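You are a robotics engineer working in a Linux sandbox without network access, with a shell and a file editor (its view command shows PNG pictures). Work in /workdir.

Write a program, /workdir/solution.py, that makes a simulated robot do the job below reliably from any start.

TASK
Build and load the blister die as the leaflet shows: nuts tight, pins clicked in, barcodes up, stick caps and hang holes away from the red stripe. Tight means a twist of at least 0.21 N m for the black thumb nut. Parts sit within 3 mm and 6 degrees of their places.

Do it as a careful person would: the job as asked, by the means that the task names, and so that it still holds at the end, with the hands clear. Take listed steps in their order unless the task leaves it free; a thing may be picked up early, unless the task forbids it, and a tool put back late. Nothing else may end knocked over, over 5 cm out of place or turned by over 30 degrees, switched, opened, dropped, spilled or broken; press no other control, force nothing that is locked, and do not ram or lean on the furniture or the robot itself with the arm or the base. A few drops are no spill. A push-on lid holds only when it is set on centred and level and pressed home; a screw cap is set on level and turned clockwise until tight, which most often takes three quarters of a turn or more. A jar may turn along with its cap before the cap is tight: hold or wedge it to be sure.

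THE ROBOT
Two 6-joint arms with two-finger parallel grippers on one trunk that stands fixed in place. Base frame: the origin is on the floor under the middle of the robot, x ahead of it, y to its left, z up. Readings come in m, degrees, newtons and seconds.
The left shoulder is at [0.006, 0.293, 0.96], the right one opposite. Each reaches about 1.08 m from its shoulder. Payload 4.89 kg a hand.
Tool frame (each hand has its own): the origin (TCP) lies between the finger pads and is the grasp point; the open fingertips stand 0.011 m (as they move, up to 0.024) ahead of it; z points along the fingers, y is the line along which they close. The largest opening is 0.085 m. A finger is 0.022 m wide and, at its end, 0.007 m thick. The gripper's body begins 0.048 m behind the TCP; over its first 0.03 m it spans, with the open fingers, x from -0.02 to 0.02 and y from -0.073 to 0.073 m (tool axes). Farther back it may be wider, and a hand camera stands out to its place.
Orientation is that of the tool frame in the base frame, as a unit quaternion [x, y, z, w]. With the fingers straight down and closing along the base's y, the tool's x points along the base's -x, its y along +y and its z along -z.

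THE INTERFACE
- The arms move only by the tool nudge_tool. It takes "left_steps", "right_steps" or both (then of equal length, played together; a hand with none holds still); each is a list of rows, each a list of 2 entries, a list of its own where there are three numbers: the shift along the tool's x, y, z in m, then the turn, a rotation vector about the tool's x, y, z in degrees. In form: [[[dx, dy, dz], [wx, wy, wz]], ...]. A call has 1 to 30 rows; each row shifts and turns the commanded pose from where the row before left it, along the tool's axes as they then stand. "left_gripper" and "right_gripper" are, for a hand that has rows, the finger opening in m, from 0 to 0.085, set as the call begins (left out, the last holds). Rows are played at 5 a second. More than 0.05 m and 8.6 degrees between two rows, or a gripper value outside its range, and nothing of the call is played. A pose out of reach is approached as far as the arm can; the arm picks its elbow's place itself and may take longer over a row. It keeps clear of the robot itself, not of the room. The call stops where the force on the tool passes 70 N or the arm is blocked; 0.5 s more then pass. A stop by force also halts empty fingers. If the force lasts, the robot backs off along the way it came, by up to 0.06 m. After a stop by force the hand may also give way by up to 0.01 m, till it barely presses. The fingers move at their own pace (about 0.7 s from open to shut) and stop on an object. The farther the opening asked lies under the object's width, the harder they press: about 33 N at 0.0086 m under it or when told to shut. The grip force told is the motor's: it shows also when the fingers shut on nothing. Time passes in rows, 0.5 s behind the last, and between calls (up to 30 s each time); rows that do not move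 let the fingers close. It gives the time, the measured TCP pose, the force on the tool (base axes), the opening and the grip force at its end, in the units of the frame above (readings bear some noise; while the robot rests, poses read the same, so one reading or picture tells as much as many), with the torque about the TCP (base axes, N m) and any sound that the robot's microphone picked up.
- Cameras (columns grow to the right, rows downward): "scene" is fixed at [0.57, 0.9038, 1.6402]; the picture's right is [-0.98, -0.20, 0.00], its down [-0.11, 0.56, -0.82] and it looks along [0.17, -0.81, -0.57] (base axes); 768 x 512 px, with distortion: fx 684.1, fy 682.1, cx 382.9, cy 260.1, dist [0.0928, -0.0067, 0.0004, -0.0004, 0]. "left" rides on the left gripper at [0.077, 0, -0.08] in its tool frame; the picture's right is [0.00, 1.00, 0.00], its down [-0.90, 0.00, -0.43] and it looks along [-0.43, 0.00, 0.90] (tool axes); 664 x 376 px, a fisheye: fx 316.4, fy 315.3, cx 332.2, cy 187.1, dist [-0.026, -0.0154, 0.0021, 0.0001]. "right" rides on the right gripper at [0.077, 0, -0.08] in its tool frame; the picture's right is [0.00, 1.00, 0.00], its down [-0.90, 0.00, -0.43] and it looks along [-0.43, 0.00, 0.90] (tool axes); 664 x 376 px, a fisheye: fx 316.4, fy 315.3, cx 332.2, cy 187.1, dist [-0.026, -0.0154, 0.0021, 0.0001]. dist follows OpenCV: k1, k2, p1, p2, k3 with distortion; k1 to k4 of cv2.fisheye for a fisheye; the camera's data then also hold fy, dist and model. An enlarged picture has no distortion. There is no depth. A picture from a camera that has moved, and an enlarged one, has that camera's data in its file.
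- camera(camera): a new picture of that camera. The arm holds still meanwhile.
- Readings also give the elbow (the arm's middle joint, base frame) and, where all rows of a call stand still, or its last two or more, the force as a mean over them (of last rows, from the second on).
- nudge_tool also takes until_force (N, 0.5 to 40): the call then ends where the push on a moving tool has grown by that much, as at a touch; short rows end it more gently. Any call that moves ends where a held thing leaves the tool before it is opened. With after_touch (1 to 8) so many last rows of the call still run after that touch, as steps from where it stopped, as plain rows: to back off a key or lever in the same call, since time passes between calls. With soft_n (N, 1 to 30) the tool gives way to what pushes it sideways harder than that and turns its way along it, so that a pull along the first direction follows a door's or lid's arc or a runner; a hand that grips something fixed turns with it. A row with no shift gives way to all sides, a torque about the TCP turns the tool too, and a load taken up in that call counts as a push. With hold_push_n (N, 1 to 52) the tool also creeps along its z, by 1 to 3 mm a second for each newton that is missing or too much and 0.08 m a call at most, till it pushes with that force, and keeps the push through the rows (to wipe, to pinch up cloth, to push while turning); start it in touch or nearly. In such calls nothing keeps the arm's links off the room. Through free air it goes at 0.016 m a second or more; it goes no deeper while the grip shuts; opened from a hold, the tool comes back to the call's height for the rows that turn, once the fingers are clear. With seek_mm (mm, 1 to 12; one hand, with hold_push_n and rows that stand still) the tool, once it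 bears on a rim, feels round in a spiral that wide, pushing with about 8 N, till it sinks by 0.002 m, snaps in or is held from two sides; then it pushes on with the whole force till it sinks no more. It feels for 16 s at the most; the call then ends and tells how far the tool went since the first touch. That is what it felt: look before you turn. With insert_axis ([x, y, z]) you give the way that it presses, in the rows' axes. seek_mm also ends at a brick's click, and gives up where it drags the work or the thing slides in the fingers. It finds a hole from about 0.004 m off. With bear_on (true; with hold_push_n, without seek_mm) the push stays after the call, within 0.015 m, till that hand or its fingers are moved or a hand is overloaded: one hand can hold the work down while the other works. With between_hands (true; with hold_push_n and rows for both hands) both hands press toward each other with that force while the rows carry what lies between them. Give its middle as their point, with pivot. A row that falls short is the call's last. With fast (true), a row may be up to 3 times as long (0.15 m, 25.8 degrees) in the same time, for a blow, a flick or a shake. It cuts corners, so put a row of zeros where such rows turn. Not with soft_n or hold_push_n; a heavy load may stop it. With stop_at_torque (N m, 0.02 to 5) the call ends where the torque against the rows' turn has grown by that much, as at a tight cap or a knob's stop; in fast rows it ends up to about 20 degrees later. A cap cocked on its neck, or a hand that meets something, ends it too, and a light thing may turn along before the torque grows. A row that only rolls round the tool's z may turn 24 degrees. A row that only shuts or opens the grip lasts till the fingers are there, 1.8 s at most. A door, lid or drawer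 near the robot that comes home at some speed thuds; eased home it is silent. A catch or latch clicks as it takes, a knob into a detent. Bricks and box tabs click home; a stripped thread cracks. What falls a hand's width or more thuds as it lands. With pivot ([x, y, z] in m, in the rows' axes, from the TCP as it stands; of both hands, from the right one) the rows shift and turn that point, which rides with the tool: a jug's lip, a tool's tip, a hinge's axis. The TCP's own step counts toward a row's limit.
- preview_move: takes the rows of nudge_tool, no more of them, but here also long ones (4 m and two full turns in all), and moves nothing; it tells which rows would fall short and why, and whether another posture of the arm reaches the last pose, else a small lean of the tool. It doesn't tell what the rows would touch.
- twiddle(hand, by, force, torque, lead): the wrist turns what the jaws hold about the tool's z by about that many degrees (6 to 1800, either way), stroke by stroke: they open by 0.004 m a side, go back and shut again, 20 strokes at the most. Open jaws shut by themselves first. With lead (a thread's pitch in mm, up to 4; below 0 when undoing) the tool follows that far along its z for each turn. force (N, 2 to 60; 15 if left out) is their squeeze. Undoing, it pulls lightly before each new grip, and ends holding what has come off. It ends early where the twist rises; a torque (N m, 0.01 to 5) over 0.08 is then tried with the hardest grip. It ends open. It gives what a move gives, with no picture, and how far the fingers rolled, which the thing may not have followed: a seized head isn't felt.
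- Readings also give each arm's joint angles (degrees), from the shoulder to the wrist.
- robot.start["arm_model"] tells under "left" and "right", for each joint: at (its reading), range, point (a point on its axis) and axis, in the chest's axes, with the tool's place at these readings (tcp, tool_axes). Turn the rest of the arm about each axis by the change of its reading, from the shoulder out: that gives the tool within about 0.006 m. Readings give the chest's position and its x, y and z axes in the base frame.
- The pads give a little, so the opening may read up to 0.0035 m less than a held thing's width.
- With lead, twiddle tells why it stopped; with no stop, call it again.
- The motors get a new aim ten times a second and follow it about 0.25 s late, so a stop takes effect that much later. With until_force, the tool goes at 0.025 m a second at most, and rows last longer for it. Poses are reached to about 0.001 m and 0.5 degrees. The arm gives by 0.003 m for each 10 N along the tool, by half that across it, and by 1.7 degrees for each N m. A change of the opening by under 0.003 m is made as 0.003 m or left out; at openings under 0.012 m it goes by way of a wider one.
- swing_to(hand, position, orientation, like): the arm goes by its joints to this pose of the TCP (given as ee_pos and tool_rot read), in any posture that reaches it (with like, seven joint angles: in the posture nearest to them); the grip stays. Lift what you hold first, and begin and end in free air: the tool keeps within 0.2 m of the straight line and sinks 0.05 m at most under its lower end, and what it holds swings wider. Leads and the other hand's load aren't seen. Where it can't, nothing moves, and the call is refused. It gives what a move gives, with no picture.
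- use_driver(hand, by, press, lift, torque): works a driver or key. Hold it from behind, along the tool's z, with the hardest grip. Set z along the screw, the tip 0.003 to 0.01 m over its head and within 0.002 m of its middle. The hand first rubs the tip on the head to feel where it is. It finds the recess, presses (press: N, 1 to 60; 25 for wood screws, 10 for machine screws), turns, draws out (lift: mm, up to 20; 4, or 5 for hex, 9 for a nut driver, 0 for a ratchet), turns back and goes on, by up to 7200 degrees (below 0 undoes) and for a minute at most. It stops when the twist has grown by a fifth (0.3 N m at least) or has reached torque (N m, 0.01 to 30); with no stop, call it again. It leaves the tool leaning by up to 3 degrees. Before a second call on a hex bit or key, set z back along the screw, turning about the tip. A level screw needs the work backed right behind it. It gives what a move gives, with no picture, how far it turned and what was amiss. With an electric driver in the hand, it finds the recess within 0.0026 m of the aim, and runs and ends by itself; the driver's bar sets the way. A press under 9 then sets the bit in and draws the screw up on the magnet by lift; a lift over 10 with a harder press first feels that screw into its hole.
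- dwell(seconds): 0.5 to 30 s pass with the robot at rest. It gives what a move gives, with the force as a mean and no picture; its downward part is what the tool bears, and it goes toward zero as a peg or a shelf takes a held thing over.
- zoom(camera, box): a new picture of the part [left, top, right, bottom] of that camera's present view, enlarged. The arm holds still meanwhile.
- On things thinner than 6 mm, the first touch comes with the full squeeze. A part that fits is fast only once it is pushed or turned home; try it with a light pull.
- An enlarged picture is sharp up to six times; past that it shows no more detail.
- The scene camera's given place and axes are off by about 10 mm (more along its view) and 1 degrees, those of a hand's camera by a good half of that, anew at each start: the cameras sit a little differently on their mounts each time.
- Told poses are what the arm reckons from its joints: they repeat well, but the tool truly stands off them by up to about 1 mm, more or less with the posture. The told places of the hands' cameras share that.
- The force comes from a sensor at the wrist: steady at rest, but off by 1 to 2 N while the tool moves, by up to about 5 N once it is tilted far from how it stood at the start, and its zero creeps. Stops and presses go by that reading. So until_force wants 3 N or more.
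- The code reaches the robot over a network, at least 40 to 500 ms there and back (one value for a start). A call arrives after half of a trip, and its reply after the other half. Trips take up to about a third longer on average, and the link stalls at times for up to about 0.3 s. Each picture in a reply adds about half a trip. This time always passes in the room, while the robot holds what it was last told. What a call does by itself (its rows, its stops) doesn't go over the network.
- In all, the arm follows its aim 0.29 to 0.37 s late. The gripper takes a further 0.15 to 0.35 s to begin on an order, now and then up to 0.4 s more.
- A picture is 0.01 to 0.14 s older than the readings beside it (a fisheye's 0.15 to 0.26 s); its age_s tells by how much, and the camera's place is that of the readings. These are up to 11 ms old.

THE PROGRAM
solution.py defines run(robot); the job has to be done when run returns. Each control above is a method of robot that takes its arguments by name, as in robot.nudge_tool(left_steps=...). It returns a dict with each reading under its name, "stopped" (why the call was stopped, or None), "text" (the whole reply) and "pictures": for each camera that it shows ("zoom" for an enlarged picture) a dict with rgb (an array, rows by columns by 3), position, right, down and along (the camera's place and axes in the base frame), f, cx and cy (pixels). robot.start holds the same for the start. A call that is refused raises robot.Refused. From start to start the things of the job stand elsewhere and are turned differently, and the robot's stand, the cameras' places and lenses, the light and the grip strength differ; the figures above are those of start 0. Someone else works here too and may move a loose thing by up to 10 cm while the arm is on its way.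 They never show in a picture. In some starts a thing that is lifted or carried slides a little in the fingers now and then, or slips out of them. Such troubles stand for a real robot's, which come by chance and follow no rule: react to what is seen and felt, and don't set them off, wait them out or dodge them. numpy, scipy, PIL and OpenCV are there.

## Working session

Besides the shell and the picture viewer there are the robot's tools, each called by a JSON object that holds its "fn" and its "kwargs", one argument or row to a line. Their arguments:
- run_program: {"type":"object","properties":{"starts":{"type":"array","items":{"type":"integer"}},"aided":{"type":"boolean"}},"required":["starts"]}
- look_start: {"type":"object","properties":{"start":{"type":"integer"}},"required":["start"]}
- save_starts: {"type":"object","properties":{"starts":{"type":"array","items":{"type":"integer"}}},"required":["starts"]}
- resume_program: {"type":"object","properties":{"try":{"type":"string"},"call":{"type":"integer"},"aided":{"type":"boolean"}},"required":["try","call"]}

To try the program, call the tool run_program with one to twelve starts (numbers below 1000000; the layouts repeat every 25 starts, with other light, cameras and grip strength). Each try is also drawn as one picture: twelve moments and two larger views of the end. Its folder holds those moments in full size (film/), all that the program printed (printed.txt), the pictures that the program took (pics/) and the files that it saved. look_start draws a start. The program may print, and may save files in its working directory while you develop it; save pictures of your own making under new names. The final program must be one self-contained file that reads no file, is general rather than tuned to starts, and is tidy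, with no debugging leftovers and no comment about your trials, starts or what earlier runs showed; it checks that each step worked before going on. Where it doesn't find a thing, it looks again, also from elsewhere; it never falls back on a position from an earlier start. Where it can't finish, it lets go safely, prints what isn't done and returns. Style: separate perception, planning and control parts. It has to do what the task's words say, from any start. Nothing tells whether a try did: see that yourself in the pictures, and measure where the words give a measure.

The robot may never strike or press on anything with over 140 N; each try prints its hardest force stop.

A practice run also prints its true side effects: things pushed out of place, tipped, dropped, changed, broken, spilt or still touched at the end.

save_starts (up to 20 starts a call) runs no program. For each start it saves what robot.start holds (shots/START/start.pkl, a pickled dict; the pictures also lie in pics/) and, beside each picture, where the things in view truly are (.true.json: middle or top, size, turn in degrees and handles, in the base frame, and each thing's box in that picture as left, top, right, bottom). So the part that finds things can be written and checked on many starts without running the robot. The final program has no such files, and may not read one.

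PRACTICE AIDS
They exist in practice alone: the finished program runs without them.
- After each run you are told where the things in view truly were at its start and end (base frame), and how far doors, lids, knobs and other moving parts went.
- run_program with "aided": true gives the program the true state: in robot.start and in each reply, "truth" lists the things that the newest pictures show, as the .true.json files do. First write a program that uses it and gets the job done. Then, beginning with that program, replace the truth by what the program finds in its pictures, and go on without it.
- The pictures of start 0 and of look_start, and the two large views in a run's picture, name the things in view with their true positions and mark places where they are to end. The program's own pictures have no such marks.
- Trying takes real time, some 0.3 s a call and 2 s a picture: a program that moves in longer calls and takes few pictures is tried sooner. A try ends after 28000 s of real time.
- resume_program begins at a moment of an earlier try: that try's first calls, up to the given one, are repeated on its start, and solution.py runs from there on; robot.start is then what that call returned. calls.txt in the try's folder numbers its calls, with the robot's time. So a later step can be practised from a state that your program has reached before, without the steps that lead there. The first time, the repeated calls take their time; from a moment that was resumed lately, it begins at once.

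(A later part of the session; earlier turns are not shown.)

```bash
cd /workdir/dev; cat exp/log.py exp/dbg.py bad.sh st.py show.py plan_view.py build.sh
```

```text
import sys, builtins, traceback
_log=open('log.txt','w'); _print=builtins.print; _said=set()
def print(*a,**k):
    _print(*a,**k,file=_log,flush=True)
    if a and isinstance(a[0],str) and a[0].startswith(('Trying','Giving','Not done','Done','!')) and str(a) not in _said:
        _said.add(str(a)); _print(*[str(x)[:110] for x in a],**k)
def wrap_method(cls,name,before=None,after=None):
    f=getattr(cls,name)
    def g(self,*a,**k):
        if before: before(self,*a,**k)
        r=f(self,*a,**k)
        if after: after(self,r,*a,**k)
        return r
    setattr(cls,name,g)
def _call(self,reply,control,**k):
    if control!='nudge_tool': return
    LAST_T[0]=reply['time']
    ex=[l[:90] for l in extra_text(reply) if 'as much as was asked' not in l and 'amount asked' not in l]
    if ex: print(f"    [{reply['time']}] w={reply[self.side+'_grip_width']*1000:.1f} g={reply[self.side+'_finger_force']}",ex)
wrap_method(Arm,'call',after=_call)
def brief(arm,tag,ref):
    d=(arm.pose.p-ref.p)*1000
    print(f"  {tag} t={arm.reply['time']} d={d.round(1)} r={turn_of(arm.pose.R@ref.R.T).round(1)} w={arm.opening*1000:.1f} g={arm.read('finger_force')} F={arm.force}")
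REF=[None]; B=[None]
wrap_method(Bench,'__init__',after=lambda b,r,*a: B.__setitem__(0,b))
def D(p): return (B[0].world.die.inv(p)*1000).round()
wrap_method(Arm,'feel_down',after=lambda s,r,tool,*a,**k: (REF.__setitem__(0,tool),brief(s,'feel',tool)))
wrap_method(Arm,'seek',after=lambda s,r,*a,**k: brief(s,'seek',REF[0]))
wrap_method(Arm,'can_follow',after=lambda s,r,*a,**k: r or print('  preview says no',s.reply['time']))
_move=Arm.move
def _logged_move(self,*w,**k):
    try: return _move(self,*w,**k)
    except Trouble as t: print('  move trouble',t,fmt(w[-1].inv@self.pose),self.reply['time']); raise
Arm.move=_logged_move
def _take0(c,part,stance):
    print(f"take {part.kind.name} {c.arm.side} t={c.arm.reply['time']} pic={_n[0]} at {D(part.pose.p)} yaw {part.pose.yaw:.0f} lean {stance.tool.lean:.0f} w {stance.grip.width*1000:.1f} cost {stance.grip.cost:.1f}+{stance.cost:.1f}",'exit' if stance.exit.any() else '')
wrap_method(Carrier,'shut_on',before=_take0,after=lambda c,r,*a: print(f"  shut w={c.arm.opening*1000:.1f} g={c.arm.read('finger_force')}"))
wrap_method(Carrier,'take',after=lambda c,r,*a: r or print('  take: plan anew',c.arm.reply['time'],_n[0]))
_fit_load=fit_load
def fit_load(picture,kind,pose,squeeze):
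    r=_fit_load(picture,kind,pose,squeeze)
    if r is not pose: print('  ! load slid',_n[0],kind.name,fmt(pose.inv@r))
    return r
_refit=World.refit; LOGFIT=[None]
def _logged_refit(W,picture,part):
    f=_refit(W,picture,part)
    if LOGFIT[0] is part:
        d=part.pose.inv@f.pose; print(f'  seen {_n[0]} {part.kind.name} {(d.p*1000).round(1)} {d.yaw:.1f} ({f.share:.2f} {f.sight:.2f})')
    return f
World.refit=_logged_refit
for _m in ('sits','inspect'): wrap_method(Scout,_m,before=lambda s,part: LOGFIT.__setitem__(0,part),after=lambda s,r,part: LOGFIT.__setitem__(0,None))
TW=[]
wrap_method(Arm,'roll',after=lambda a,r,angle,*x,**k: TW.append(int(round(a.twist*100))) if angle==3.0 else None)
wrap_method(Job,'draw_up',before=lambda j,idle: TW.clear(),after=lambda j,r,idle: print('  draw_up',r,idle,TW,'z',round((j.arm.pose.p[2]-0.752)*1000,1)))
wrap_method(Job,'regrip',after=lambda j,r,*a: print('  regrip',round(j.arm.opening*1000,1),j.arm.read('finger_force'),'z',round((j.arm.pose.p[2]-0.752)*1000,1)))
PRESS=[False]
wrap_method(Job,'press_home',before=lambda j,p: PRESS.__setitem__(0,[]),after=lambda j,r,p: (print('  press',PRESS[0]),PRESS.__setitem__(0,False)))
wrap_method(Arm,'play',after=lambda a,r,poses,*x,**k: PRESS[0].append((round(float(a.force[2])),round(float(a.pose.p[2]-REF[0].p[2])*1000-4,1))) if PRESS[0] is not False and k=={'rest':1} and not x and len(poses)==1 and a.force[2]>5 else None)
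def _persist(j,r,action,*a):
    if j.world: dump_state(j.bench,f"t{int(now(j.bench)):04d}")
    print('=',action.__name__,r,now(j.bench),'pic',_n[0])
wrap_method(Job,'persist',after=_persist)
wrap_method(Scout,'survey',after=lambda s,r: (dump_state(s.bench,'survey'),print('! survey' if any(s.world.missing(k) for k in LOOSE_KINDS) else 'survey',s.world.die.p,{k.name:s.world.missing(k) for k in LOOSE_KINDS if s.world.missing(k)})))
wrap_method(Scout,'search',before=lambda s,k: print('search',k.name,'pic',_n[0]))
wrap_method(Scout,'scan',after=lambda s,r,k,l: print('  scan',k.name,r,'pic',_n[0],now(s.bench)))
wrap_method(Scout,'examine',before=lambda s,l: print('  examine',D(l[0]),'pic',_n[0]))
wrap_method(World,'pin_at',after=lambda W,r,m,a: print('  pin_at',D(m),a.round(2),r.kind.name))
wrap_method(World,'forget',before=lambda W,p: print('  forget',p.kind.name,p.state,D(p.pose.p),'pic',_n[0]))
wrap_method(World,'add',before=lambda W,p: LAST_T[0]>150 and print('  add',p.kind.name,D(p.pose.p),round(p.pose.yaw),'pic',_n[0]))
wrap_method(Carrier,'lay_down',before=lambda c: print('lay down at',D(c.bench.load.target.pose.p)))
wrap_method(Carrier,'recover',before=lambda c: print('recover',c.arm.side,c.world and D(c.arm.pose.p),'load' if c.bench.load else '',c.arm.holding))

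import pickle, time, glob
np.set_printoptions(precision=4, suppress=True, linewidth=200)
def keep(pic, name, **extra):
    ok, buf = cv2.imencode('.jpg', pic.rgb[..., ::-1], [cv2.IMWRITE_JPEG_QUALITY, 98, cv2.IMWRITE_JPEG_SAMPLING_FACTOR, cv2.IMWRITE_JPEG_SAMPLING_FACTOR_444])
    pickle.dump(dict(png=buf, f=pic.f, centre=pic.centre, tool=(pic.tool.p, pic.tool.R), told=(pic.lens.told.p, pic.lens.told.R), mount=(pic.lens.mount.p, pic.lens.mount.R), gains=pic.lens.gains, opening=pic.opening, **extra), open(name + '.pk', 'wb'))
    return pic
def extra_text(reply):
    return [l for l in reply['text'].split('\n') if l.strip() and not l.startswith(('time', 'left', 'right', 'chest', 'truth', 'stops so far'))]
def state(arm, tag='', ref=None):
    ref = ref or arm.aim
    d = (arm.pose.p - ref.p)*1000
    print(f"{tag} t={arm.reply['time']} d={d.round(1)} r={turn_of(arm.pose.R@ref.R.T).round(1)} w={arm.opening*1000:.1f} g={arm.read('finger_force')} F={arm.force} T={arm.read('ft_torque')}", extra_text(arm.reply) or '')
KINDS={k.name:k for k in LOOSE_KINDS+[STANDING_PIN,STRAY_PIN]}
def now(b): return max(b.right.reply["time"],b.left.reply["time"])
def dump_state(b, name='state'):
    W=b.world; P=lambda p:(p.p,p.R); S=lambda s:(s.middles,s.axes,s.halves)
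    d=dict(die=P(W.die), parts=[(p.kind.name,P(p.pose),p.grain,p.state) for p in W.parts], fixtures=[S(s) for s in W.fixtures], backdrop=S(W.backdrop), lost={k.name:v for k,v in W.lost.items()},
           lens={a.side:(P(a.lens.mount),P(a.lens.told),a.lens.gains) for a in (b.right,b.left)}, arm=b.arm.side, time=LAST_T[0] or now(b))
    pickle.dump(d,open(name+'.st','wb'))
LAST_T=[0]
def load_state(b, path):
    d=pickle.load(open(path,'rb')); W=b.world=World(Pose(*d['die']))
    W.parts=[Part(KINDS[n],Pose(*p),g,s) for n,p,g,s in d['parts']]; W.fixtures=[Solid(*s) for s in d['fixtures']]; W.backdrop=Solid(*d['backdrop'])
    W.lost={KINDS[k]:v for k,v in d.get('lost',{}).items()}
    for a in (b.right,b.left):
        m,t,g=d['lens'][a.side]; a.lens.mount,a.lens.told,a.lens.gains=Pose(*m),Pose(*t),g
    b.arm=getattr(b,d['arm'])
_look=Arm.look; _n=[0]; TAG=['p']; EXTRA={}
def _logged_look(self, points=None):
    p=_look(self,points); _n[0]+=1
    keep(p, f'{_n[0]:03d}_{self.side[0]}_{TAG[0]}',**EXTRA); return p
Arm.look=_logged_look
_close=Bench.close_look
def _close_look(b,kind,pose):
    EXTRA.update(kind=kind.name,pose=(pose.p,pose.R))
    try: return _close(b,kind,pose)
    finally: EXTRA.clear()
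Bench.close_look=_close_look
def find_state(robot):
    t=robot.start['time']; p=np.array(robot.start['right_ee_pos']); best=None
    for f in sorted(glob.glob('/workdir/runs/*/*.st'),reverse=True):
        d=pickle.load(open(f,'rb')); tt=d.get('time') or -9
        if abs(tt-t)<1.5 and (best is None or abs(tt-t)<best[0]-0.01): best=(abs(tt-t),f)
    print('! state',best); return best[1]
def begin(robot,path=None):
    if robot.start['time']<1:
        j=Job(robot); j.scout.survey(); j.bench.use(j.arm); return j
    then=robot.start; robot.start=pickle.load(open('/workdir/shots/0/start.pkl','rb')); j=Job(robot); robot.start=then
    for a in (j.bench.right,j.bench.left): a.reply=then; a.aim=a.pose
    load_state(j.bench,path or find_state(robot)); return j
def fmt(P): return f'{(P.p*1000).round(1)} {turn_of(P.R).round(1)}'
#!/bin/bash
# prints the steps with trouble
for d in "$@"; do echo == $d; cut -c1-${W:-150} /workdir/runs/$d/log.txt | grep -v "regrip" | awk '/^=/{ if (bad) printf "%s", buf $0 "\n"; buf=""; bad=0; next} {buf=buf $0 "\n"} /Trying|Giving|preview|search|forget|slid|trouble/{bad=1} END{if (bad) printf "%s", buf}' | sed 's/; the commanded pose.*//' | grep -v "${X:-NOTHING}" | head -${N:-40}; done
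from ev1 import *
KINDS={k.name:k for k in LOOSE_KINDS+[STANDING_PIN,STRAY_PIN]}
def load_world(path):
    d=pickle.load(open(path,'rb')); W=World(Pose(*d['die']))
    W.parts=[Part(KINDS[n],Pose(*p),g,s) for n,p,g,s in d['parts']]; W.fixtures=[Solid(*s) for s in d['fixtures']]; W.backdrop=Solid(*d['backdrop'])
    lens={}
    for side,(m,t,g) in d['lens'].items():
        L=Lens.__new__(Lens); L.mount,L.told,L.gains=Pose(*m),Pose(*t),g; lens[side[0]]=L
    return W,lens
def pics_of(d,lens,pat='*'):
    return [load(f,lens[f.split('/')[-1][4]]) for f in sorted(glob.glob(f'{d}/[0-9][0-9][0-9]_{pat}.pk'))]
def crop(p,point,size=120,out=240):
    u,v=p.project(point); return cv2.resize(cv2.getRectSubPix(p.rgb,(size,size),(float(u),float(v))),(out,out),interpolation=cv2.INTER_CUBIC)
from st import *
import sys
# usage: show.py rundir cols scale pattern...
d='/workdir/runs/'+sys.argv[1]; ims=[]
for pat in sys.argv[4:]:
    for f in sorted(glob.glob(f'{d}/{pat}*.pk')):
        p=load(f); im=p.rgb.copy()
        if 'kind' in p.extra:
            k={**KINDS,'base plate':DIE}[p.extra['kind']]; im=draw(p,Pose(*p.extra['pose']),k.outline)
        im=cv2.resize(im,(664,664)); cv2.putText(im,f.split('/')[-1][:-3],(5,25),0,0.8,(255,255,255),2); ims.append(im)
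sheet('a.png',ims,int(sys.argv[2]),float(sys.argv[3]))
from pl1 import *
def view(W,x0=-250,x1=240,y0=-330,y1=330,k=1.1,extra=()):
    im=np.full((int((x1-x0)*k),int((y1-y0)*k),3),(60,110,70),np.uint8)
    def box(s,col):
        for c in W.die.inv(s.corners).reshape(-1,8,3):
            uv=np.stack([(y1-c[:,1]*1000)*k,(x1-c[:,0]*1000)*k],1).astype(np.int32)
            cv2.fillConvexPoly(im,cv2.convexHull(uv),col)
    for f in W.fixtures: box(f,(110,110,110))
    for p in W.parts:
        col={PIN:(250,200,0),NUT:(0,0,0),CARD:(230,230,230),BLISTER:(170,200,220),BOARD:(200,150,90),RISER:(110,60,50)}.get(p.kind,(220,220,60))
        box(p.solid,col)
    for f in W.fixtures[1:]:
        for c in W.die.inv(f.corners).reshape(-1,8,3):
            uv=np.stack([(y1-c[:,1]*1000)*k,(x1-c[:,0]*1000)*k],1).astype(np.int32); cv2.polylines(im,[cv2.convexHull(uv)],True,(255,0,0))
    return im
if __name__=='__main__':
    ims=[]
    for s in map(int,sys.argv[1:]):
        im=view(truth_world(s)); cv2.putText(im,str(s),(5,30),0,1,(255,255,255),2); ims.append(im)
    sheet('a.png',ims,3,0.75)
#!/bin/bash
# usage: build.sh [experiment file]
cd /workdir/dev
cat src/*.py > /workdir/dev/lib.py
cp lib.py /workdir/solution.py
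if [ -n "$1" ]; then for f in "$@"; do cat $f >> /workdir/solution.py; done; fi
python3 -m py_compile /workdir/solution.py && echo built $(wc -l < /workdir/solution.py) lines
```

```bash
cd /workdir/runs; ls 022_start75 | head -30; cat 022_start75/printed.txt | head -30; grep -n "find_hole" 022_start*/log.txt | head -5; head -c 1500 022_start75/log.txt
```

```text
001_r_p.pk
002_r_p.pk
003_r_p.pk
004_r_p.pk
005_r_p.pk
006_r_p.pk
007_r_p.pk
008_r_p.pk
009_r_p.pk
010_r_p.pk
011_r_p.pk
012_r_p.pk
013_r_p.pk
014_r_p.pk
015_l_p.pk
016_l_p.pk
017_l_p.pk
018_l_p.pk
019_l_p.pk
020_l_p.pk
021_l_p.pk
022_l_p.pk
023_l_p.pk
024_l_p.pk
025_l_p.pk
026_r_p.pk
027_r_p.pk
028_r_p.pk
029_r_p.pk
030_r_p.pk
Trying again: a standing guide pin doesn't sit where it should
Giving up: no guide pin can be reached
Not done: guide pin 1 of 6, guide pin 2 of 6, guide pin 3 of 6, guide pin 4 of 6, guide pin 5 of 6, guide pin 
survey [ 0.8571 -0.2007  0.752 ] {}
= g True 111.5 pic 25
  seen 26 guide pin [-0.2  0.3  0. ] -1.7 (0.99 1.00)
  seen 27 guide pin [-0.1  0.2  0. ] 0.0 (1.00 1.00)
take guide pin right t=139.3 pic=27 at [-175.  166.   -6.] yaw 146 lean 20 w 11.8 cost 0.2+0.3 
  feel t=142.6 d=[-0.4  0.4  1.2] r=[ 0.  -0.  -0.1] w=17.6 g=0.1 F=[ 0.3  0.  -0.2]
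  shut w=12.0 g=43.7
  feel t=160.3 d=[ 0.3 -0.4  0.6] r=[0.4 0.2 0.3] w=12.0 g=43.6 F=[ 2.5  0.2 -3.7]
  seen 28 standing guide pin [0.4 0.4 0. ] 0.0 (1.00 0.34)
= rack_pins True 165.2 pic 28
  seen 29 guide pin [-0.6  0.9  0. ] -0.7 (0.99 1.00)
  seen 30 guide pin [-0.3  0.1  0. ] -0.1 (1.00 1.00)
take guide pin right t=179.1 pic=30 at [-207. -150.   -6.] yaw 108 lean 20 w 11.8 cost 0.2+0.4 
  feel t=182.3 d=[0.2 0.  1.3] r=[ 0.3  0.  -0.1] w=17.6 g=0.0 F=[ 0.  -0.6  0.1]
  shut w=11.6 g=43.8
  feel t=202.3 d=[ 0.1 -0.3  0.3] r=[-0.2 -0.2  0.1] w=11.6 g=43.8 F=[ 1.2 -1.4 -3.7]
  seen 31 standing guide pin [-0.1  0.1  0. ] 0.0 (0.91 0.29)
  seen 32 standing guide pin [ 0.6 -0.3  0. ] 0.0 (0.97 1.00)
= rack_pins True 214.5 pic 32
  seen 33 guide pin [0.2 0.1 0. ] -1.3 (0.97 1.00)
  seen 34 guide pin [-0.2  0.   0. ] -0.2 (0.98 1.00)
take guide pin right t=226.4 pic=34 at [-121.  132.   -6.] yaw 152 lean 20 w 11.8 cost 0.2+0.8 
  feel t=229.7 d=[0.2 0.1 1.3] r=[ 0.4 -0.1  0. ] w=18.0 g=0.2 F=[ 0.8 -0.5 -0.7]
  shut w=12.0 g=43.7
  feel t=248.6 d=[-0.3  0.1  0.3] r=[0.3 0.4 0.3] w=12.0 g=43.8 F=[ 0.6 -1.  -4.3]
  seen 35 standing guide pi
```

```bash
cd /workdir/runs; for d in 022_start75 022_start65 022_start72 022_start74 022_start61; do echo == $d; awk '/^take standing/{p=1} /^= /{if(p)print; p=0} p' $d/log.txt | grep -v "^    \[" | cut -c1-140 | grep -v "  seen .*(1.00\|  shut" | head -60; done
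```

```text
== 022_start75
take standing guide pin right t=1125.4 pic=85 at [-154.   53.    0.] yaw 0 lean 0 w 11.8 cost 0.0+1.0 
  feel t=1128.3 d=[-0.2 -0.4 -0.6] r=[-0.3 -0.  -0.1] w=18.0 g=0.1 F=[ 1.  -1.2 -0.6]
  feel t=1145.6 d=[0.1 0.2 6.3] r=[-0.3 -0.2  0.6] w=12.0 g=43.9 F=[ 0.5 -0.7 -1.1]
  feel t=1160.9 d=[ 0.3  0.1 -0.3] r=[0.3 0.1 0.1] w=0.0 g=35.6 F=[ 0.9 -0.7 -1. ]
  seen 87 standing guide pin [ 2.9 -0.6  0. ] -0.0 (0.00 1.00)
  seen 88 standing guide pin [1.6 3.9 0. ] -0.0 (0.13 1.00)
  seen 89 standing guide pin [0. 0. 0.] -0.0 (0.00 1.00)
  seen 90 standing guide pin [0. 0. 0.] -0.0 (0.00 1.00)
  seen 91 standing guide pin [2.3 3.3 0. ] -0.0 (0.15 1.00)
  forget standing guide pin home [ 82. -36.  34.] pic 91
  examine [ 84. -36.  -8.] pic 92
  pin_at [ 65. -38.  41.] [-0.95 -0.3   0.  ] stray guide pin
  scan standing guide pin True pic 96 1212.2
Trying again: a standing guide pin doesn't sit where it should
recover right [ 66. -46. 115.]  False
  seen 99 stray guide pin [ 0.  -0.1  0. ] 0.1 (0.94 1.00)
take stray guide pin right t=1230.9 pic=99 at [ 73. -35.  40.] yaw -162 lean 0 w 11.8 cost 1.0+1.7 
  feel t=1233.8 d=[-0.3  0.5  1.2] r=[-0.2 -0.  -0.2] w=18.0 g=0.5 F=[ 0.7 -0.8  0.8]
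lay down at [-200. -200.   -6.]
  feel t=1251.3 d=[ 0.4 -0.3 -0.1] r=[ 0.1 -0.  -0.1] w=11.6 g=43.9 F=[ 0.3 -1.6 -1.4]
  seen 101 guide pin [ 0.1 -0.1  0. ] -0.1 (0.97 1.00)
take guide pin right t=1266.6 pic=101 at [-199. -200.   -6.] yaw 180 lean 16 w 11.8 cost 0.0+0.1 
  feel t=1269.9 d=[-0.1 -0.7  1.1] r=[0.1 0.3 0.1] w=17.2 g=0.0 F=[ 0.4 -0.4 -2.2]
  feel t=1288.7 d=[-0.7  0.1 -0.2] r=[ 0.3 -0.2 -0.2] w=11.6 g=43.9 F=[ 2.1 -1.7 -5. ]
  seen 102 standing guide pin [0. 0. 0.] 0.0 (0.00 0.10)
  seen 103 standing guide pin [0.8 0.3 0. ] 0.0 (0.97 1.00)
  seen 104 standing guide pin [0.7 0.5 0. ] 0.0 (0.97 1.00)
  seen 105 standing guide pin [-0.  -0.2  0. ] 0.0 (0.97 1.00)
take standing guide pin right t=1313.7 pic=105 at [-155.   54.    0.] yaw 0 lean 0 w 11.8 cost 0.0+1.0 
  feel t=1316.7 d=[-0.2 -0.2 -0.6] r=[0.1 0.2 0.2] w=18.0 g=0.0 F=[ 0.7 -1.1 -1.2]
  feel t=1334.1 d=[0.1 0.1 6. ] r=[ 0.2  0.2 -0.2] w=12.0 g=43.0 F=[-0.5 -1.  -0.8]
  feel t=1349.3 d=[ 0.1 -0.7  0. ] r=[-0.2  0.5 -0.2] w=0.0 g=30.7 F=[ 0.9 -1.6 -1.2]
  seen 107 standing guide pin [ 2.9 -1.   0. ] -0.0 (0.16 1.00)
  seen 108 standing guide pin [ 3.2 -2.9  0. ] -0.0 (0.10 1.00)
  seen 109 standing guide pin [0.3 5.1 0. ] -0.0 (0.00 1.00)
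  seen 110 standing guide pin [0. 0. 0.] -0.0 (0.00 1.00)
  seen 111 standing guide pin [ 1.9 -2.8  0. ] -0.0 (0.15 1.00)
  forget standing guide pin home [ 82. -36.  34.] pic 111
  examine [-58. -31.  -8.] pic 112
  pin_at [-58. -31.   6.] [ 1.   -0.07 -0.05] stray guide pin
  scan standing guide pin True pic 116 1401.0
Trying again: a standing guide pin doesn't sit where it should
recover right [-32. -34. 114.]  False
Giving up: no guide pin can be reached
recover right [-32. -34. 118.]  False
= click_in_pin False 1413.1 pic 119
== 022_start65
take standing guide pin right t=832.4 pic=77 at [-156.  -91.    0.] yaw 0 lean 0 w 11.8 cost 0.0+1.0 
  feel t=834.5 d=[ 0.1  0.6 -0.4] r=[-0.1 -0.2  0.2] w=18.1 g=0.1 F=[ 0.   0.3 -0.3]
  feel t=847.8 d=[ 0.2 -0.3  6.2] r=[-0.2 -0.3  0.1] w=11.6 g=38.7 F=[0.1 0.  0.9]
  feel t=859.7 d=[-0.1  0.4 -0.3] r=[ 0.1  0.5 -0.5] w=0.0 g=31.5 F=[-0.4  0.6  0.5]
  seen 79 standing guide pin [0. 0. 0.] 0.0 (0.00 1.00)
  seen 80 standing guide pin [1.9 2.5 0. ] 0.0 (0.00 1.00)
  seen 81 standing guide pin [0. 0. 0.] 0.0 (0.00 1.00)
  seen 82 standing guide pin [0. 0. 0.] 0.0 (0.00 1.00)
  seen 83 standing guide pin [0. 0. 0.] 0.0 (0.00 1.00)
  forget standing guide pin home [ 82. -36.  34.] pic 83
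  examine [ 82. -18.  -8.] pic 84
  pin_at [ 70. -20.  40.] [-0.55  0.84  0.03] stray guide pin
  scan standing guide pin True pic 88 898.5
Trying again: a standing guide pin doesn't sit where it should
recover right [ 85. -31. 122.]  False
  seen 90 stray guide pin [-0.2 -0.2  0. ] -0.3 (0.98 1.00)
  seen 91 stray guide pin [ 0.  -0.1  0. ] 0.1 (0.98 1.00)
take stray guide pin right t=911.7 pic=91 at [ 75. -28.  40.] yaw 123 lean 0 w 11.8 cost 1.0+1.9 
  feel t=913.8 d=[-0.4 -0.1  1.3] r=[-0.4 -0.  -0.4] w=18.1 g=0.1 F=[0.4 0.  2.9]
lay down at [-175. -250.   -6.]
  feel t=928.1 d=[-0.3 -0.5 -0. ] r=[ 0.  -0.6  0.1] w=11.6 g=38.8 F=[-0.4  0.6 -0.2]
  seen 92 guide pin [0.9 0.7 0. ] -0.2 (0.97 1.00)
  seen 93 guide pin [-0.1 -0.1  0. ] 0.0 (0.95 1.00)
take guide pin right t=939.4 pic=93 at [-175. -251.   -6.] yaw -150 lean 20 w 11.8 cost 0.2+0.3 
  feel t=941.5 d=[0.7 0.2 1.1] r=[-0.1  0.3 -0.3] w=17.3 g=0.1 F=[-0.3  0.8  1.8]
  feel t=956.1 d=[-0.1  0.6  0.1] r=[ 0.  -0.1  0.2] w=11.6 g=39.0 F=[1.7 2.7 0.7]
  seen 94 standing guide pin [-0.3  0.5  0. ] 0.0 (0.89 0.47)
  seen 95 standing guide pin [-0.   0.6  0. ] 0.0 (0.92 1.00)
take standing guide pin right t=972.9 pic=96 at [-156.  -89.    0.] yaw 0 lean 0 w 11.8 cost 0.0+1.0 
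  feel t=975.1 d=[-0.3 -0.1 -0.3] r=[-0.2 -0.1 -0.2] w=17.5 g=0.0 F=[-1.2  0.4 -0.1]
  feel t=988.5 d=[-1.  -0.5  6.1] r=[0.1 0.5 0.2] w=11.6 g=38.8 F=[-0.5  0.3  1. ]
  feel t=1000.4 d=[-0.1  0.5  0. ] r=[-0.3  0.1  0.2] w=0.0 g=31.6 F=[0.2 0.7 0.4]
  seen 98 standing guide pin [ 2.6 -1.   0. ] 0.0 (0.00 1.00)
  seen 99 standing guide pin [ 1.9 -1.1  0. ] 0.0 (0.00 1.00)
  seen 100 standing guide pin [0. 0. 0.] 0.0 (0.00 1.00)
  seen 101 standing guide pin [0. 0. 0.] 0.0 (0.00 1.00)
  seen 102 standing guide pin [0. 0. 0.] 0.0 (0.00 1.00)
  forget standing guide pin home [ 82. -36.  34.] pic 102
  examine [ 79. -31.  -8.] pic 103
  pin_at [ 66. -32.  40.] [-0.99  0.13  0.  ] stray guide pin
  scan standing guide pin True pic 107 1038.8
Trying again: a standing guide pin doesn't sit where it should
recover right [ 82. -43. 121.]  False
  seen 109 stray guide pin [ 0.  -0.2  0. ] 0.1 (0.98 1.00)
take stray guide pin right t=1051.1 pic=110 at [ 75. -32.  40.] yaw 173 lean 0 w 11.8 cost 1.0+1.7 
  feel t=1053.2 d=[0.6 0.4 1.2] r=[-0.1  0.4 -0.3] w=17.5 g=0.0 F=[-0.8 -0.6  2.3]
lay down at [-175. -250.   -6.]
  feel t=1067.7 d=[-0.2  0.1 -0.1] r=[-0.2 -0.1 -0.4] w=11.6 g=39.1 F=[-0.7 -0.5  2.1]
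  seen 111 guide pin [0.6 0.4 0. ] -0.5 (0.94 1.00)
  seen 112 guide pin [-0.5  0.   0. ] -0.1 (0.95 1.00)
take guide pin right t=1079.2 pic=112 at [-175. -250.   -6.] yaw -150 lean 20 w 11.8 cost 0.2+0.3 
  feel t=1081.6 d=[0.4 0.2 1.3] r=[ 0.  -0.   0.1] w=17.3 g=0.2 F=[ 0.6  1.9 -0.4]
  feel t=1096.1 d=[ 0.4 -0.3  0.7] r=[0.1 0.3 0.1] w=11.6 g=39.0 F=[ 1.9  2.9 -0.2]
  seen 113 standing guide pin [ 0.2 -0.5  0. ] 0.0 (0.88 0.43)
  seen 114 standing guide pin [ 0.4 -0.4  0. ] 0.0 (0.95 1.00)
  seen 115 standing guide pin [ 0.2 -0.1  0. ] 0.0 (0.98 1.00)
take standing guide pin right t=1113.0 pic=115 at [-155.  -91.    0.] yaw 0 lean 0 w 11.8 cost 0.0+1.0 
  feel t=1115.0 d=[ 0.3  0.3 -0.1] r=[ 0.1  0.2 -0.3] w=17.5 g=0.0 F=[-0.6 -0.1  0.8]
  feel t=1128.1 d=[ 0.2 -0.4  6. ] r=[ 0.5 -0.3  0.1] w=11.6 g=38.5 F=[0.2 1.2 0.4]
  feel t=1140.0 d=[ 0.5  0.2 10.4] r=[-0.2 -0.3 -0.5] w=0.0 g=30.9 F=[-0.1  0.8  0. ]
== 022_start72
take standing guide pin right t=1022.5 pic=79 at [-156.   54.    0.] yaw 0 lean 0 w 11.8 cost 0.0+1.0 
  feel t=1025.0 d=[0.3 0.7 0.1] r=[-0.4  0.2 -0.1] w=18.0 g=0.0 F=[0.  0.7 0.5]
  feel t=1040.5 d=[0.1 0.7 5.9] r=[-0.1  0.  -0. ] w=12.0 g=44.4 F=[-0.9  2.6  1.2]
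  feel t=1053.9 d=[ 0.  -0.   9.2] r=[-0.1  0.  -0. ] w=0.0 g=32.1 F=[-0.3  0.5  1.1]
  press [(6, 5.1), (12, 4.7), (18, 4.0), (23, 2.6), (22, -1.4)]
  seen 81 standing guide pin [-0.5  0.7  0. ] 0.0 (0.97 1.00)
= click_in_pin True 1064.1 pic 81
take standing guide pin right t=1075.5 pic=83 at [-156.  -90.    0.] yaw 0 lean 10 w 11.8 cost 0.5+1.0 
  feel t=1078.0 d=[ 0.4 -0.1 -0.1] r=[0.1 0.  0. ] w=18.0 g=0.1 F=[-0.6  0.6  0.5]
  feel t=1093.8 d=[-0.6  0.6  5.5] r=[ 0.2 -0.   0.1] w=12.0 g=43.9 F=[0.2 0.4 0.4]
  feel t=1107.4 d=[-0.6  0.   8.7] r=[-0.1 -0.3  0. ] w=0.0 g=33.9 F=[0.1 0.1 0.9]
  press [(6, 4.5), (11, 3.2), (16, 2.1), (15, -1.7)]
  seen 85 standing guide pin [-0.5  0.1  0. ] 0.0 (0.93 1.00)
= click_in_pin True 1116.2 pic 85
take standing guide pin right t=1127.5 pic=87 at [-155.  -54.    0.] yaw 0 lean 0 w 11.8 cost 0.0+1.0 
  feel t=1130.0 d=[ 0.3 -0.   0.6] r=[-0.2 -0.2 -0.2] w=18.0 g=0.0 F=[0.1 0.5 0.5]
  feel t=1145.1 d=[0.1 0.2 6. ] r=[ 0.3  0.1 -0.3] w=11.6 g=44.4 F=[-0.1  0.3  1. ]
  feel t=1158.9 d=[-0.2  0.2 -0.8] r=[-0.2 -0.1 -0.2] w=0.0 g=35.3 F=[-0.3  0.3  0.7]
  seen 89 standing guide pin [0. 0. 0.] 0.0 (0.00 1.00)
  seen 90 standing guide pin [4.  2.1 0. ] 0.0 (0.00 1.00)
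  seen 91 standing guide pin [0. 0. 0.] 0.0 (0.00 1.00)
  seen 92 standing guide pin [0. 0. 0.] 0.0 (0.00 1.00)
  seen 93 standing guide pin [0. 0. 0.] 0.0 (0.00 1.00)
  forget standing guide pin home [45.  0. 34.] pic 93
  examine [92.  8. -8.] pic 94
  pin_at [65.  7. 40.] [ 0.92 -0.4   0.02] stray guide pin
  scan standing guide pin True pic 98 1204.0
Trying again: a standing guide pin doesn't sit where it should
recover right [ 64.  -3. 127.]  False
  seen 100 stray guide pin [ 0.3 -0.2  0. ] -0.1 (0.87 1.00)
  seen 101 stray guide pin [ 0.2 -0.1  0. ] -0.1 (0.87 1.00)
take stray guide pin right t=1218.8 pic=101 at [58. 10. 40.] yaw -24 lean 0 w 11.8 cost 1.0+1.8 
  feel t=1221.3 d=[ 0.2 -0.2  0.3] r=[ 0.2 -0.2 -0.2] w=18.0 g=0.1 F=[ 0.1  0.2 -0.1]
lay down at [-150.  200.   -6.]
  feel t=1237.3 d=[ 0.  -0.2 -0. ] r=[0.  0.1 0.3] w=12.0 g=44.0 F=[0.  0.3 0. ]
  seen 103 guide pin [-0.2  0.1  0. ] 0.4 (0.98 1.00)
take guide pin right t=1251.4 pic=103 at [-151.  202.   -6.] yaw 0 lean 20 w 11.8 cost 0.2+0.9 
  feel t=1253.9 d=[0.5 0.2 0.6] r=[-0.2 -0.1  0.1] w=18.0 g=0.1 F=[-0.5  1.1  1.8]
  feel t=1274.1 d=[ 0.1  0.1 -0.1] r=[ 0.3  0.1 -0.3] w=11.6 g=43.4 F=[0.2 3.4 0.5]
  seen 104 standing guide pin [ 0.9 -1.1  0. ] 0.0 (0.89 0.47)
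  seen 105 standing guide pin [0.1 0.1 0. ] 0.0 (0.97 1.00)
take standing guide pin right t=1291.2 pic=106 at [-155.  -90.    0.] yaw 0 lean 0 w 11.8 cost 0.0+1.0 
  feel t=1293.7 d=[-0.6 -0.2  0.4] r=[-0.2  0.1  0.3] w=17.6 g=0.1 F=[-0.2  0.4  0.7]
  feel t=1308.9 d=[-0.   0.5  5.7] r=[-0.2  0.1 -0. ] w=12.0 g=43.8 F=[0.7 0.4 1. ]
  feel t=1323.1 d=[ 0.5 -0.1 -0.2] r=[-0.  -0.1 -0. ] w=0.0 g=35.3 F=[0.1 0.1 0.4]
  seen 108 standing guide pin [0. 0. 0.] 0.0 (0.00 1.00)
  seen 109 standing guide pin [0. 0. 0.] 0.0 (0.00 1.00)
  seen 110 standing guide pin [0. 0. 0.] 0.0 (0.00 1.00)
  seen 111 standing guide pin [0. 0. 0.] 0.0 (0.00 1.00)
  seen 112 standing guide pin [0. 0. 0.] 0.0 (0.00 1.00)
  forget standing guide pin home [45.  0. 34.] pic 112
  scan standing guide pin False pic 115 1361.4
Trying again: a standing guide pin doesn't sit where it should
recover right [ 51.   8. 141.]  False
  seen 117 standing guide pin [0. 0. 0.] 0.0 (0.00 1.00)
  seen 118 standing guide pin [0. 0. 0.] 0.0 (0.00 1.00)
  seen 119 standing guide pin [-3.9  3.9  0. ] 0.0 (0.18 1.00)
  seen 120 standing guide pin [0. 0. 0.] 0.0 (0.00 1.00)
  seen 121 standing guide pin [0. 0. 0.] 0.0 (0.00 1.00)
  seen 122 standing guide pin [-0.1  0.8  0. ] 0.0 (0.92 1.00)
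== 022_start74
take standing guide pin right t=822.6 pic=66 at [-156.   90.    0.] yaw 0 lean 0 w 11.8 cost 0.0+1.0 
  feel t=825.2 d=[-0.4  0.1 -0.5] r=[-0.4  0.2  0.4] w=17.8 g=0.1 F=[0.  0.2 0.9]
  feel t=841.4 d=[-0.8  0.1  6.4] r=[ 0.  -0.1 -0.1] w=11.9 g=37.0 F=[0.4 0.6 1.1]
  feel t=856.0 d=[ 0.  -0.3 10.1] r=[ 0.  -0.1 -0.1] w=0.0 g=27.2 F=[0.4 0.6 2. ]
  press [(8, 6.1), (14, 5.7), (20, 4.8), (24, 3.9), (26, 0.2)]
  seen 68 standing guide pin [-0.2 -0.   0. ] 0.0 (0.97 1.00)
= click_in_pin True 866.9 pic 68
take standing guide pin right t=878.9 pic=70 at [-156.  -18.    0.] yaw 0 lean 0 w 11.8 cost 0.0+1.0 
  feel t=881.5 d=[-0.4 -0.3 -0.5] r=[-0.2  0.1  0. ] w=17.8 g=0.0 F=[-0.5  0.2  0.9]
  feel t=897.5 d=[0.1 0.3 5.1] r=[-0.2  0.1 -0.1] w=11.5 g=36.6 F=[0.2 0.6 0.3]
  feel t=911.8 d=[-0.2  0.4  9.1] r=[-0.2  0.1  0.4] w=0.0 g=26.5 F=[0.3 0.6 1.7]
  press [(7, 5.0), (13, 3.9), (13, 0.1)]
  seen 72 standing guide pin [-0.1  0.2  0. ] 0.0 (0.92 1.00)
= click_in_pin True 919.6 pic 72
take standing guide pin right t=931.6 pic=74 at [-155.  -55.    0.] yaw 0 lean 0 w 11.8 cost 0.0+1.0 
  feel t=934.2 d=[-0.2  0.2  0.2] r=[ 0.3 -0.1 -0.1] w=17.8 g=0.1 F=[0.4 1.1 1.3]
  feel t=950.0 d=[0.  0.2 6.2] r=[0. 0. 0.] w=11.9 g=36.9 F=[0.1 0.5 1.7]
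  feel t=964.0 d=[ 0.4  0.2 10.3] r=[0. 0. 0.] w=0.0 g=26.5 F=[-0.1  1.   2. ]
  press [(8, 6.3), (14, 5.8), (19, 4.3)]
= click_in_pin True 973.4 pic 76
take standing guide pin right t=983.4 pic=78 at [-156.   55.    0.] yaw 0 lean 0 w 11.8 cost 0.0+1.0 
  feel t=986.0 d=[ 0.1  0.4 -0.4] r=[-0.   0.1  0.1] w=17.8 g=0.1 F=[0.2 1.  0.6]
  feel t=1001.9 d=[-0.2 -0.1  6. ] r=[-0.2 -0.2  0.3] w=11.9 g=37.1 F=[0.3 1.3 1.6]
  feel t=1016.4 d=[ 0.4 -0.1 -0.5] r=[ 0.1  0.2 -0.4] w=0.0 g=26.4 F=[0.1 0.4 0.4]
  seen 80 standing guide pin [0. 0. 0.] 0.0 (0.00 1.00)
  seen 81 standing guide pin [0. 0. 0.] 0.0 (0.00 1.00)
  seen 82 standing guide pin [2.3 4.3 0. ] 0.0 (0.21 1.00)
  seen 83 standing guide pin [ 4.7 -7.   0. ] 0.0 (0.18 1.00)
  seen 84 standing guide pin [0. 0. 0.] 0.0 (0.00 1.00)
  forget standing guide pin home [-45. -72.  34.] pic 84
  examine [-40. -95.  -8.] pic 85
  pin_at [-54. -90.  40.] [-0.36 -0.93 -0.  ] stray guide pin
  scan standing guide pin True pic 89 1063.4
Trying again: a standing guide pin doesn't sit where it should
recover right [-20. -88. 147.]  False
take stray guide pin right t=1077.6 pic=92 at [-51. -82.  40.] yaw -111 lean 0 w 11.8 cost 1.0+2.0 
  feel t=1080.4 d=[ 0.1 -0.7  1.6] r=[-0.1 -0.1 -0.1] w=17.8 g=0.0 F=[0.3 0.8 1. ]
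lay down at [-200. -200.   -6.]
  feel t=1098.0 d=[-0.3  0.2  0.1] r=[ 0.1 -0.1  0. ] w=11.5 g=36.8 F=[-0.2  1.1  1.3]
  seen 93 guide pin [0.2 0.5 0. ] 0.4 (0.97 1.00)
  seen 94 guide pin [-0.3 -0.   0. ] -0.1 (0.97 1.00)
take guide pin right t=1109.9 pic=94 at [-200. -200.   -6.] yaw 120 lean 20 w 11.8 cost 0.2+0.3 
  feel t=1112.7 d=[-0.4  0.6  1.6] r=[-0.2 -0.1 -0. ] w=17.1 g=0.1 F=[-0.2  0.3  0.1]
  feel t=1128.7 d=[ 0.  -0.1  0.5] r=[-0.1  0.1 -0. ] w=11.5 g=37.0 F=[ 0.8  0.1 -1.4]
  seen 95 standing guide pin [-0.4  0.   0. ] 0.0 (0.89 0.50)
  seen 96 standing guide pin [-0.4 -0.1  0. ] 0.0 (0.92 1.00)
  seen 97 standing guide pin [-0.2 -0.1  0. ] 0.0 (0.95 1.00)
take standing guide pin right t=1148.2 pic=97 at [-156.  -54.    0.] yaw 0 lean 0 w 11.8 cost 0.0+1.0 
  feel t=1150.8 d=[ 0.8 -0.6 -0.2] r=[0.2 0.1 0.2] w=17.5 g=0.0 F=[0.1 0.5 0.8]
  feel t=1165.9 d=[-0.4  0.1  5.7] r=[-0.2  0.1 -0.4] w=11.9 g=36.6 F=[-0.3  0.5  1.7]
  feel t=1180.3 d=[ 0.1  0.1 10.4] r=[ 0.1  0.  -0.3] w=0.0 g=26.9 F=[0.2 1.1 1.4]
  press [(8, 6.4), (15, 5.4), (18, 4.1), (21, 0.3)]
= click_in_pin True 1189.4 pic 99
take standing guide pin right t=1197.9 pic=101 at [-156.   18.    0.] yaw 0 lean 0 w 11.8 cost 0.0+1.0 
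  feel t=1200.5 d=[-0.8  0.8 -0.6] r=[-0.1 -0.1 -0.3] w=17.8 g=0.2 F=[-0.4  0.7  1.1]
  feel t=1215.6 d=[-0.4  0.2  5. ] r=[-0.1 -0.1  0. ] w=11.9 g=36.4 F=[0.9 0.7 0.9]
  feel t=1229.4 d=[0.5 0.1 8.7] r=[-0.1 -0.1  0. ] w=0.0 g=27.5 F=[0.4 1.3 2.1]
  press [(9, 4.5), (15, 3.9), (16, -0.1)]
= click_in_pin True 1237.2 pic 103
take standing guide pin right t=1244.1 pic=105 at [-155.  -90.    0.] yaw 0 lean 0 w 11.8 cost 0.0+1.0 
== 022_start61
take standing guide pin right t=1001.6 pic=76 at [-155.   90.    0.] yaw 0 lean 0 w 11.8 cost 0.0+1.0 
  feel t=1004.8 d=[-0.4  0.3  0.1] r=[-0.2 -0.1  0.2] w=17.9 g=0.1 F=[-0.3  0.2  0.5]
  feel t=1022.7 d=[ 0.3 -0.2  4.7] r=[0.1 0.1 0.1] w=12.0 g=36.0 F=[ 0.1  0.7 -0.3]
  feel t=1038.2 d=[ 0.1 -0.2  8.7] r=[ 0.3  0.2 -0.4] w=0.0 g=25.8 F=[0.2 0.6 0.5]
  press [(7, 4.6), (13, 3.7), (13, 0.0)]
= click_in_pin True 1046.5 pic 78
take standing guide pin right t=1059.6 pic=80 at [-155.  -54.    0.] yaw 0 lean 0 w 11.8 cost 0.0+1.0 
  feel t=1062.5 d=[-0.2  0.  -0.4] r=[-0.2  0.   0.2] w=17.9 g=0.0 F=[-0.3  0.6  0.3]
  feel t=1080.1 d=[ 0.1 -0.1  6.2] r=[0.1 0.3 0.3] w=12.0 g=35.8 F=[0.1 0.4 0.7]
  feel t=1095.5 d=[ 0.   0.4 10. ] r=[-0.5  0.3  0.3] w=0.0 g=29.2 F=[-0.2  0.3  1.2]
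  press [(7, 6.0), (14, 5.4), (17, 4.1), (23, 3.7)]
  seen 82 standing guide pin [ 0.4 -0.3  0. ] 0.0 (0.90 1.00)
= click_in_pin True 1106.4 pic 82
take standing guide pin right t=1119.5 pic=84 at [-156.  -18.    0.] yaw 0 lean 0 w 11.8 cost 0.0+1.0 
  feel t=1122.5 d=[0.5 0.2 0.3] r=[ 0.1  0.5 -0.3] w=17.9 g=0.0 F=[0.5 0.  0.2]
  feel t=1139.9 d=[0.2 0.2 5.9] r=[0.1 0.3 0.3] w=12.0 g=35.5 F=[0.5 0.2 0.2]
  feel t=1155.3 d=[0.5 0.4 9.6] r=[ 0.1 -0.1  0.3] w=0.0 g=29.3 F=[-0.4  0.2  1.7]
  press [(7, 5.6), (14, 5.3), (18, 4.0)]
= click_in_pin True 1165.2 pic 86
take standing guide pin right t=1176.5 pic=88 at [-156.   55.    0.] yaw 0 lean 0 w 11.8 cost 0.0+1.0 
  feel t=1179.5 d=[ 0.4 -0.1 -0.7] r=[-0.   0.1  0. ] w=17.9 g=0.2 F=[-0.4 -0.2  0.6]
  feel t=1196.7 d=[0.1 0.1 4.6] r=[-0.5  0.2 -0.1] w=12.0 g=36.3 F=[0.3 0.1 1.3]
  feel t=1212.0 d=[ 0.9 -0.1  8.3] r=[ 0.1 -0.1 -0.1] w=0.0 g=25.9 F=[0.1 0.6 1.2]
  press [(8, 4.2), (10, 1.1), (16, 0.0)]
= click_in_pin True 1220.4 pic 90
take standing guide pin right t=1232.9 pic=92 at [-155.   18.    0.] yaw 0 lean 0 w 11.8 cost 0.0+1.0 
  feel t=1236.0 d=[ 0.2  0.4 -0.5] r=[-0.3 -0.1  0.2] w=17.9 g=0.1 F=[ 0.1 -0.1  0.7]
  feel t=1252.4 d=[ 0.5 -0.4  6.1] r=[ 0.1  0.5 -0.3] w=11.5 g=36.0 F=[ 0.1 -0.4  1. ]
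  feel t=1268.2 d=[-0.4 -0.5 10.2] r=[ 0.2 -0.1 -0.2] w=0.0 g=25.4 F=[-0.2 -0.1  0.3]
  seen 94 standing guide pin [ 2.3 -0.3  0. ] 0.0 (0.74 1.00)
Trying again: a guide pin doesn't click in
recover right [-45.   0. 137.]  False
  feel t=1299.5 d=[-0.2 -0.   7.7] r=[-0.3 -0.2 -0.3] w=0.0 g=25.9 F=[0.4 0.  1.5]
  seen 96 standing guide pin [ 2.4 -0.6  0. ] 0.0 (0.74 1.00)
Trying again: a guide pin doesn't click in
recover right [-45.  -1. 137.]  False
  feel t=1329.2 d=[-0.  -0.2  7.6] r=[ 0.2 -0.1  0.3] w=0.0 g=25.4 F=[-0.4  0.   0.9]
  seen 98 standing guide pin [ 2.6 -0.6  0. ] 0.0 (0.74 1.00)
Trying again: a guide pin doesn't click in
recover right [-45.  -0. 137.]  False
  feel t=1359.0 d=[-0.4  0.3  7.5] r=[ 0.2 -0.2 -0.2] w=0.0 g=29.6 F=[-0.1  0.4  1.2]
  seen 100 standing guide pin [ 2.6 -0.6  0. ] 0.0 (0.77 1.00)
Trying again: a guide pin doesn't click in
recover right [-45.  -0. 137.]  False
  feel t=1388.9 d=[ 0.2 -0.3  7.5] r=[-0.3  0.2  0.3] w=0.0 g=25.8 F=[-0.2  0.3  1. ]
  seen 102 standing guide pin [ 2.6 -0.9  0. ] 0.0 (0.79 1.00)
Trying again: a guide pin doesn't click in
recover right [-45.   0. 137.]  False
  feel t=1418.6 d=[-0.3 -0.1  7.4] r=[-0.2 -0.3  0.2] w=0.0 g=26.1 F=[-0.4  1.1  1.1]
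  seen 104 standing guide pin [ 2.3 -1.   0. ] 0.0 (0.77 1.00)
Trying again: a guide pin doesn't click in
recover right [-44.  -0. 137.]  False
  feel t=1448.6 d=[-0.4 -0.4  7.1] r=[-0.2  0.1 -0.3] w=0.0 g=25.9 F=[-0.1 -0.1  1.5]
  press [(8, 2.9), (17, 2.8), (25, 2.6), (30, 2.3), (39, 2.1), (46, 1.8), (54, 1.5)]
  seen 106 standing guide pin [ 1.9 -0.9  0. ] 0.0 (0.77 1.00)
= click_in_pin True 1463.3 pic 106
take standing guide pin right t=1474.2 pic=108 at [-155.  -89.    0.] yaw 0 lean 0 w 11.8 cost 0.0+1.0 
  feel t=1477.3 d=[-0.  -0.2  0. ] r=[-0.1 -0.1 -0.3] w=17.9 g=0.0 F=[-0.1 -0.3  0.3]
  feel t=1494.8 d=[ 0.1 -0.4  4.8] r=[-0.   0.1  0.2] w=12.0 g=35.9 F=[-0.6  0.1 -0.6]
  feel t=1510.2 d=[ 0.4 -0.   8.6] r=[-0.   0.2  0.2] w=0.0 g=26.3 F=[-0.2  0.5  1.3]
```

```bash
cd /workdir; grep -n -A48 "def click_in_pin" dev/snaps/src_020/80_job.py | head -90; grep -c "press" runs/0{19,20}_*/log.txt; grep -h "Trying" runs/0{19,20}_*/log.txt | sort | uniq -c | sort -rn | head -20
```

```text
136:    def click_in_pin(self, hole):
137-        if not self.world.loose(STANDING_PIN):
138-            self.rack_pin()
139-        seat = self.seat(hole, 34)
140-        self.bench.fetch(STANDING_PIN, seat)
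141-        _, tool = self.bench.carry(10.5 * MM)
142-        self.arm.sounds.clear()
143-        self.find_hole(tool, 10.5 * MM, 7.2 * MM, 10.0)
144-        pin = self.bench.let_go(seat, "home")
145-        self.press_home(pin)
146-        self.confirm(pin)
147-
148-    def press_home(self, pin):
149-        """Presses on a pin's top with the shut fingertips."""
150-        arm = self.arm
151-        tool = hand_pose(pin.pose.p + UP * (19 * MM + fingertip(0.0)), arm.reach.split(arm.aim)[1])
152-        arm.move(tool.raised(30 * MM), opening=0.0, speed=0.1, rest=3)
153-        arm.settle(tool.raised(10 * MM))
154-        arm.feel_down(tool.raised(-15 * MM), 35.0)
155-        arm.move(arm.aim.at_height(tool.p[2] + 20 * MM), speed=0.05)
156-        arm.move(tool.raised(HOVER), opening=30 * MM, speed=0.1, rest=2)
157-
158-    def lay_in(self, kind, seat, clear, drop):
159-        """Lowers a light part from `clear` above its seat and lets it go from `drop` above it."""
160-        self.bench.fetch(kind, seat.raised(drop))
161-        _, tool = self.bench.carry(clear - drop)
162-        self.arm.feel_down(tool, 3.0)
163-        self.confirm(self.bench.let_go(seat, "home"))
164-
165-    def load_blister(self, nest):
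166-        self.lay_in(BLISTER, self.seat(nest, 35), 34 * MM, 4.5 * MM)
167-
168-    def load_stick(self, nest):
169-        self.lay_in(STICK, self.seat(nest, 16.5), 40 * MM, 24 * MM)
170-
171-    def load_card(self, nest):
172-        self.lay_in(CARD, self.seat(nest, 35.8), 22 * MM, 4.5 * MM)
173-
174-
175-def run(robot):
176-    bench = Bench(robot)
177-    job = Job(bench)
178-    bench.survey()
179-    for _ in range(PIN.count):
180-        if not job.persist(job.rack_pin):
181-            break
182-    for name, method, place in job.steps():
183-        if not job.persist(method, place):
184-            print("Not done:", name)
runs/020_start50/log.txt:0
runs/020_start51/log.txt:0
runs/020_start52/log.txt:0
runs/020_start53/log.txt:0
runs/020_start54/log.txt:0
runs/020_start55/log.txt:0
runs/020_start56/log.txt:0
runs/020_start57/log.txt:0
     18 Trying again: a guide pin is not to be found
     12 Trying again: the right arm fell short of its aim
      5 Trying again: the fingers didn't shut on a blister as they should
      2 Trying again: the right arm was stopped in row 8 (right hand): the held thing left the tool; the commanded pose is now the measured one
      2 Trying again: the right arm was stopped in row 2 (right hand): the held thing left the tool; the commanded pose is now the measured one
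      2 Trying again: a card has slipped out of the fingers
      2 Trying again: a blister has slipped out of the fingers
      1 Trying again: the right arm was stopped in row 5 (right hand): the held thing left the tool; the commanded pose is now the measured one
      1 Trying again: a standing guide pin has slipped out of the fingersgrep: runs/019_*/log.txt: No such file or directory
grep: runs/019_*/log.txt: No such file or directory
```

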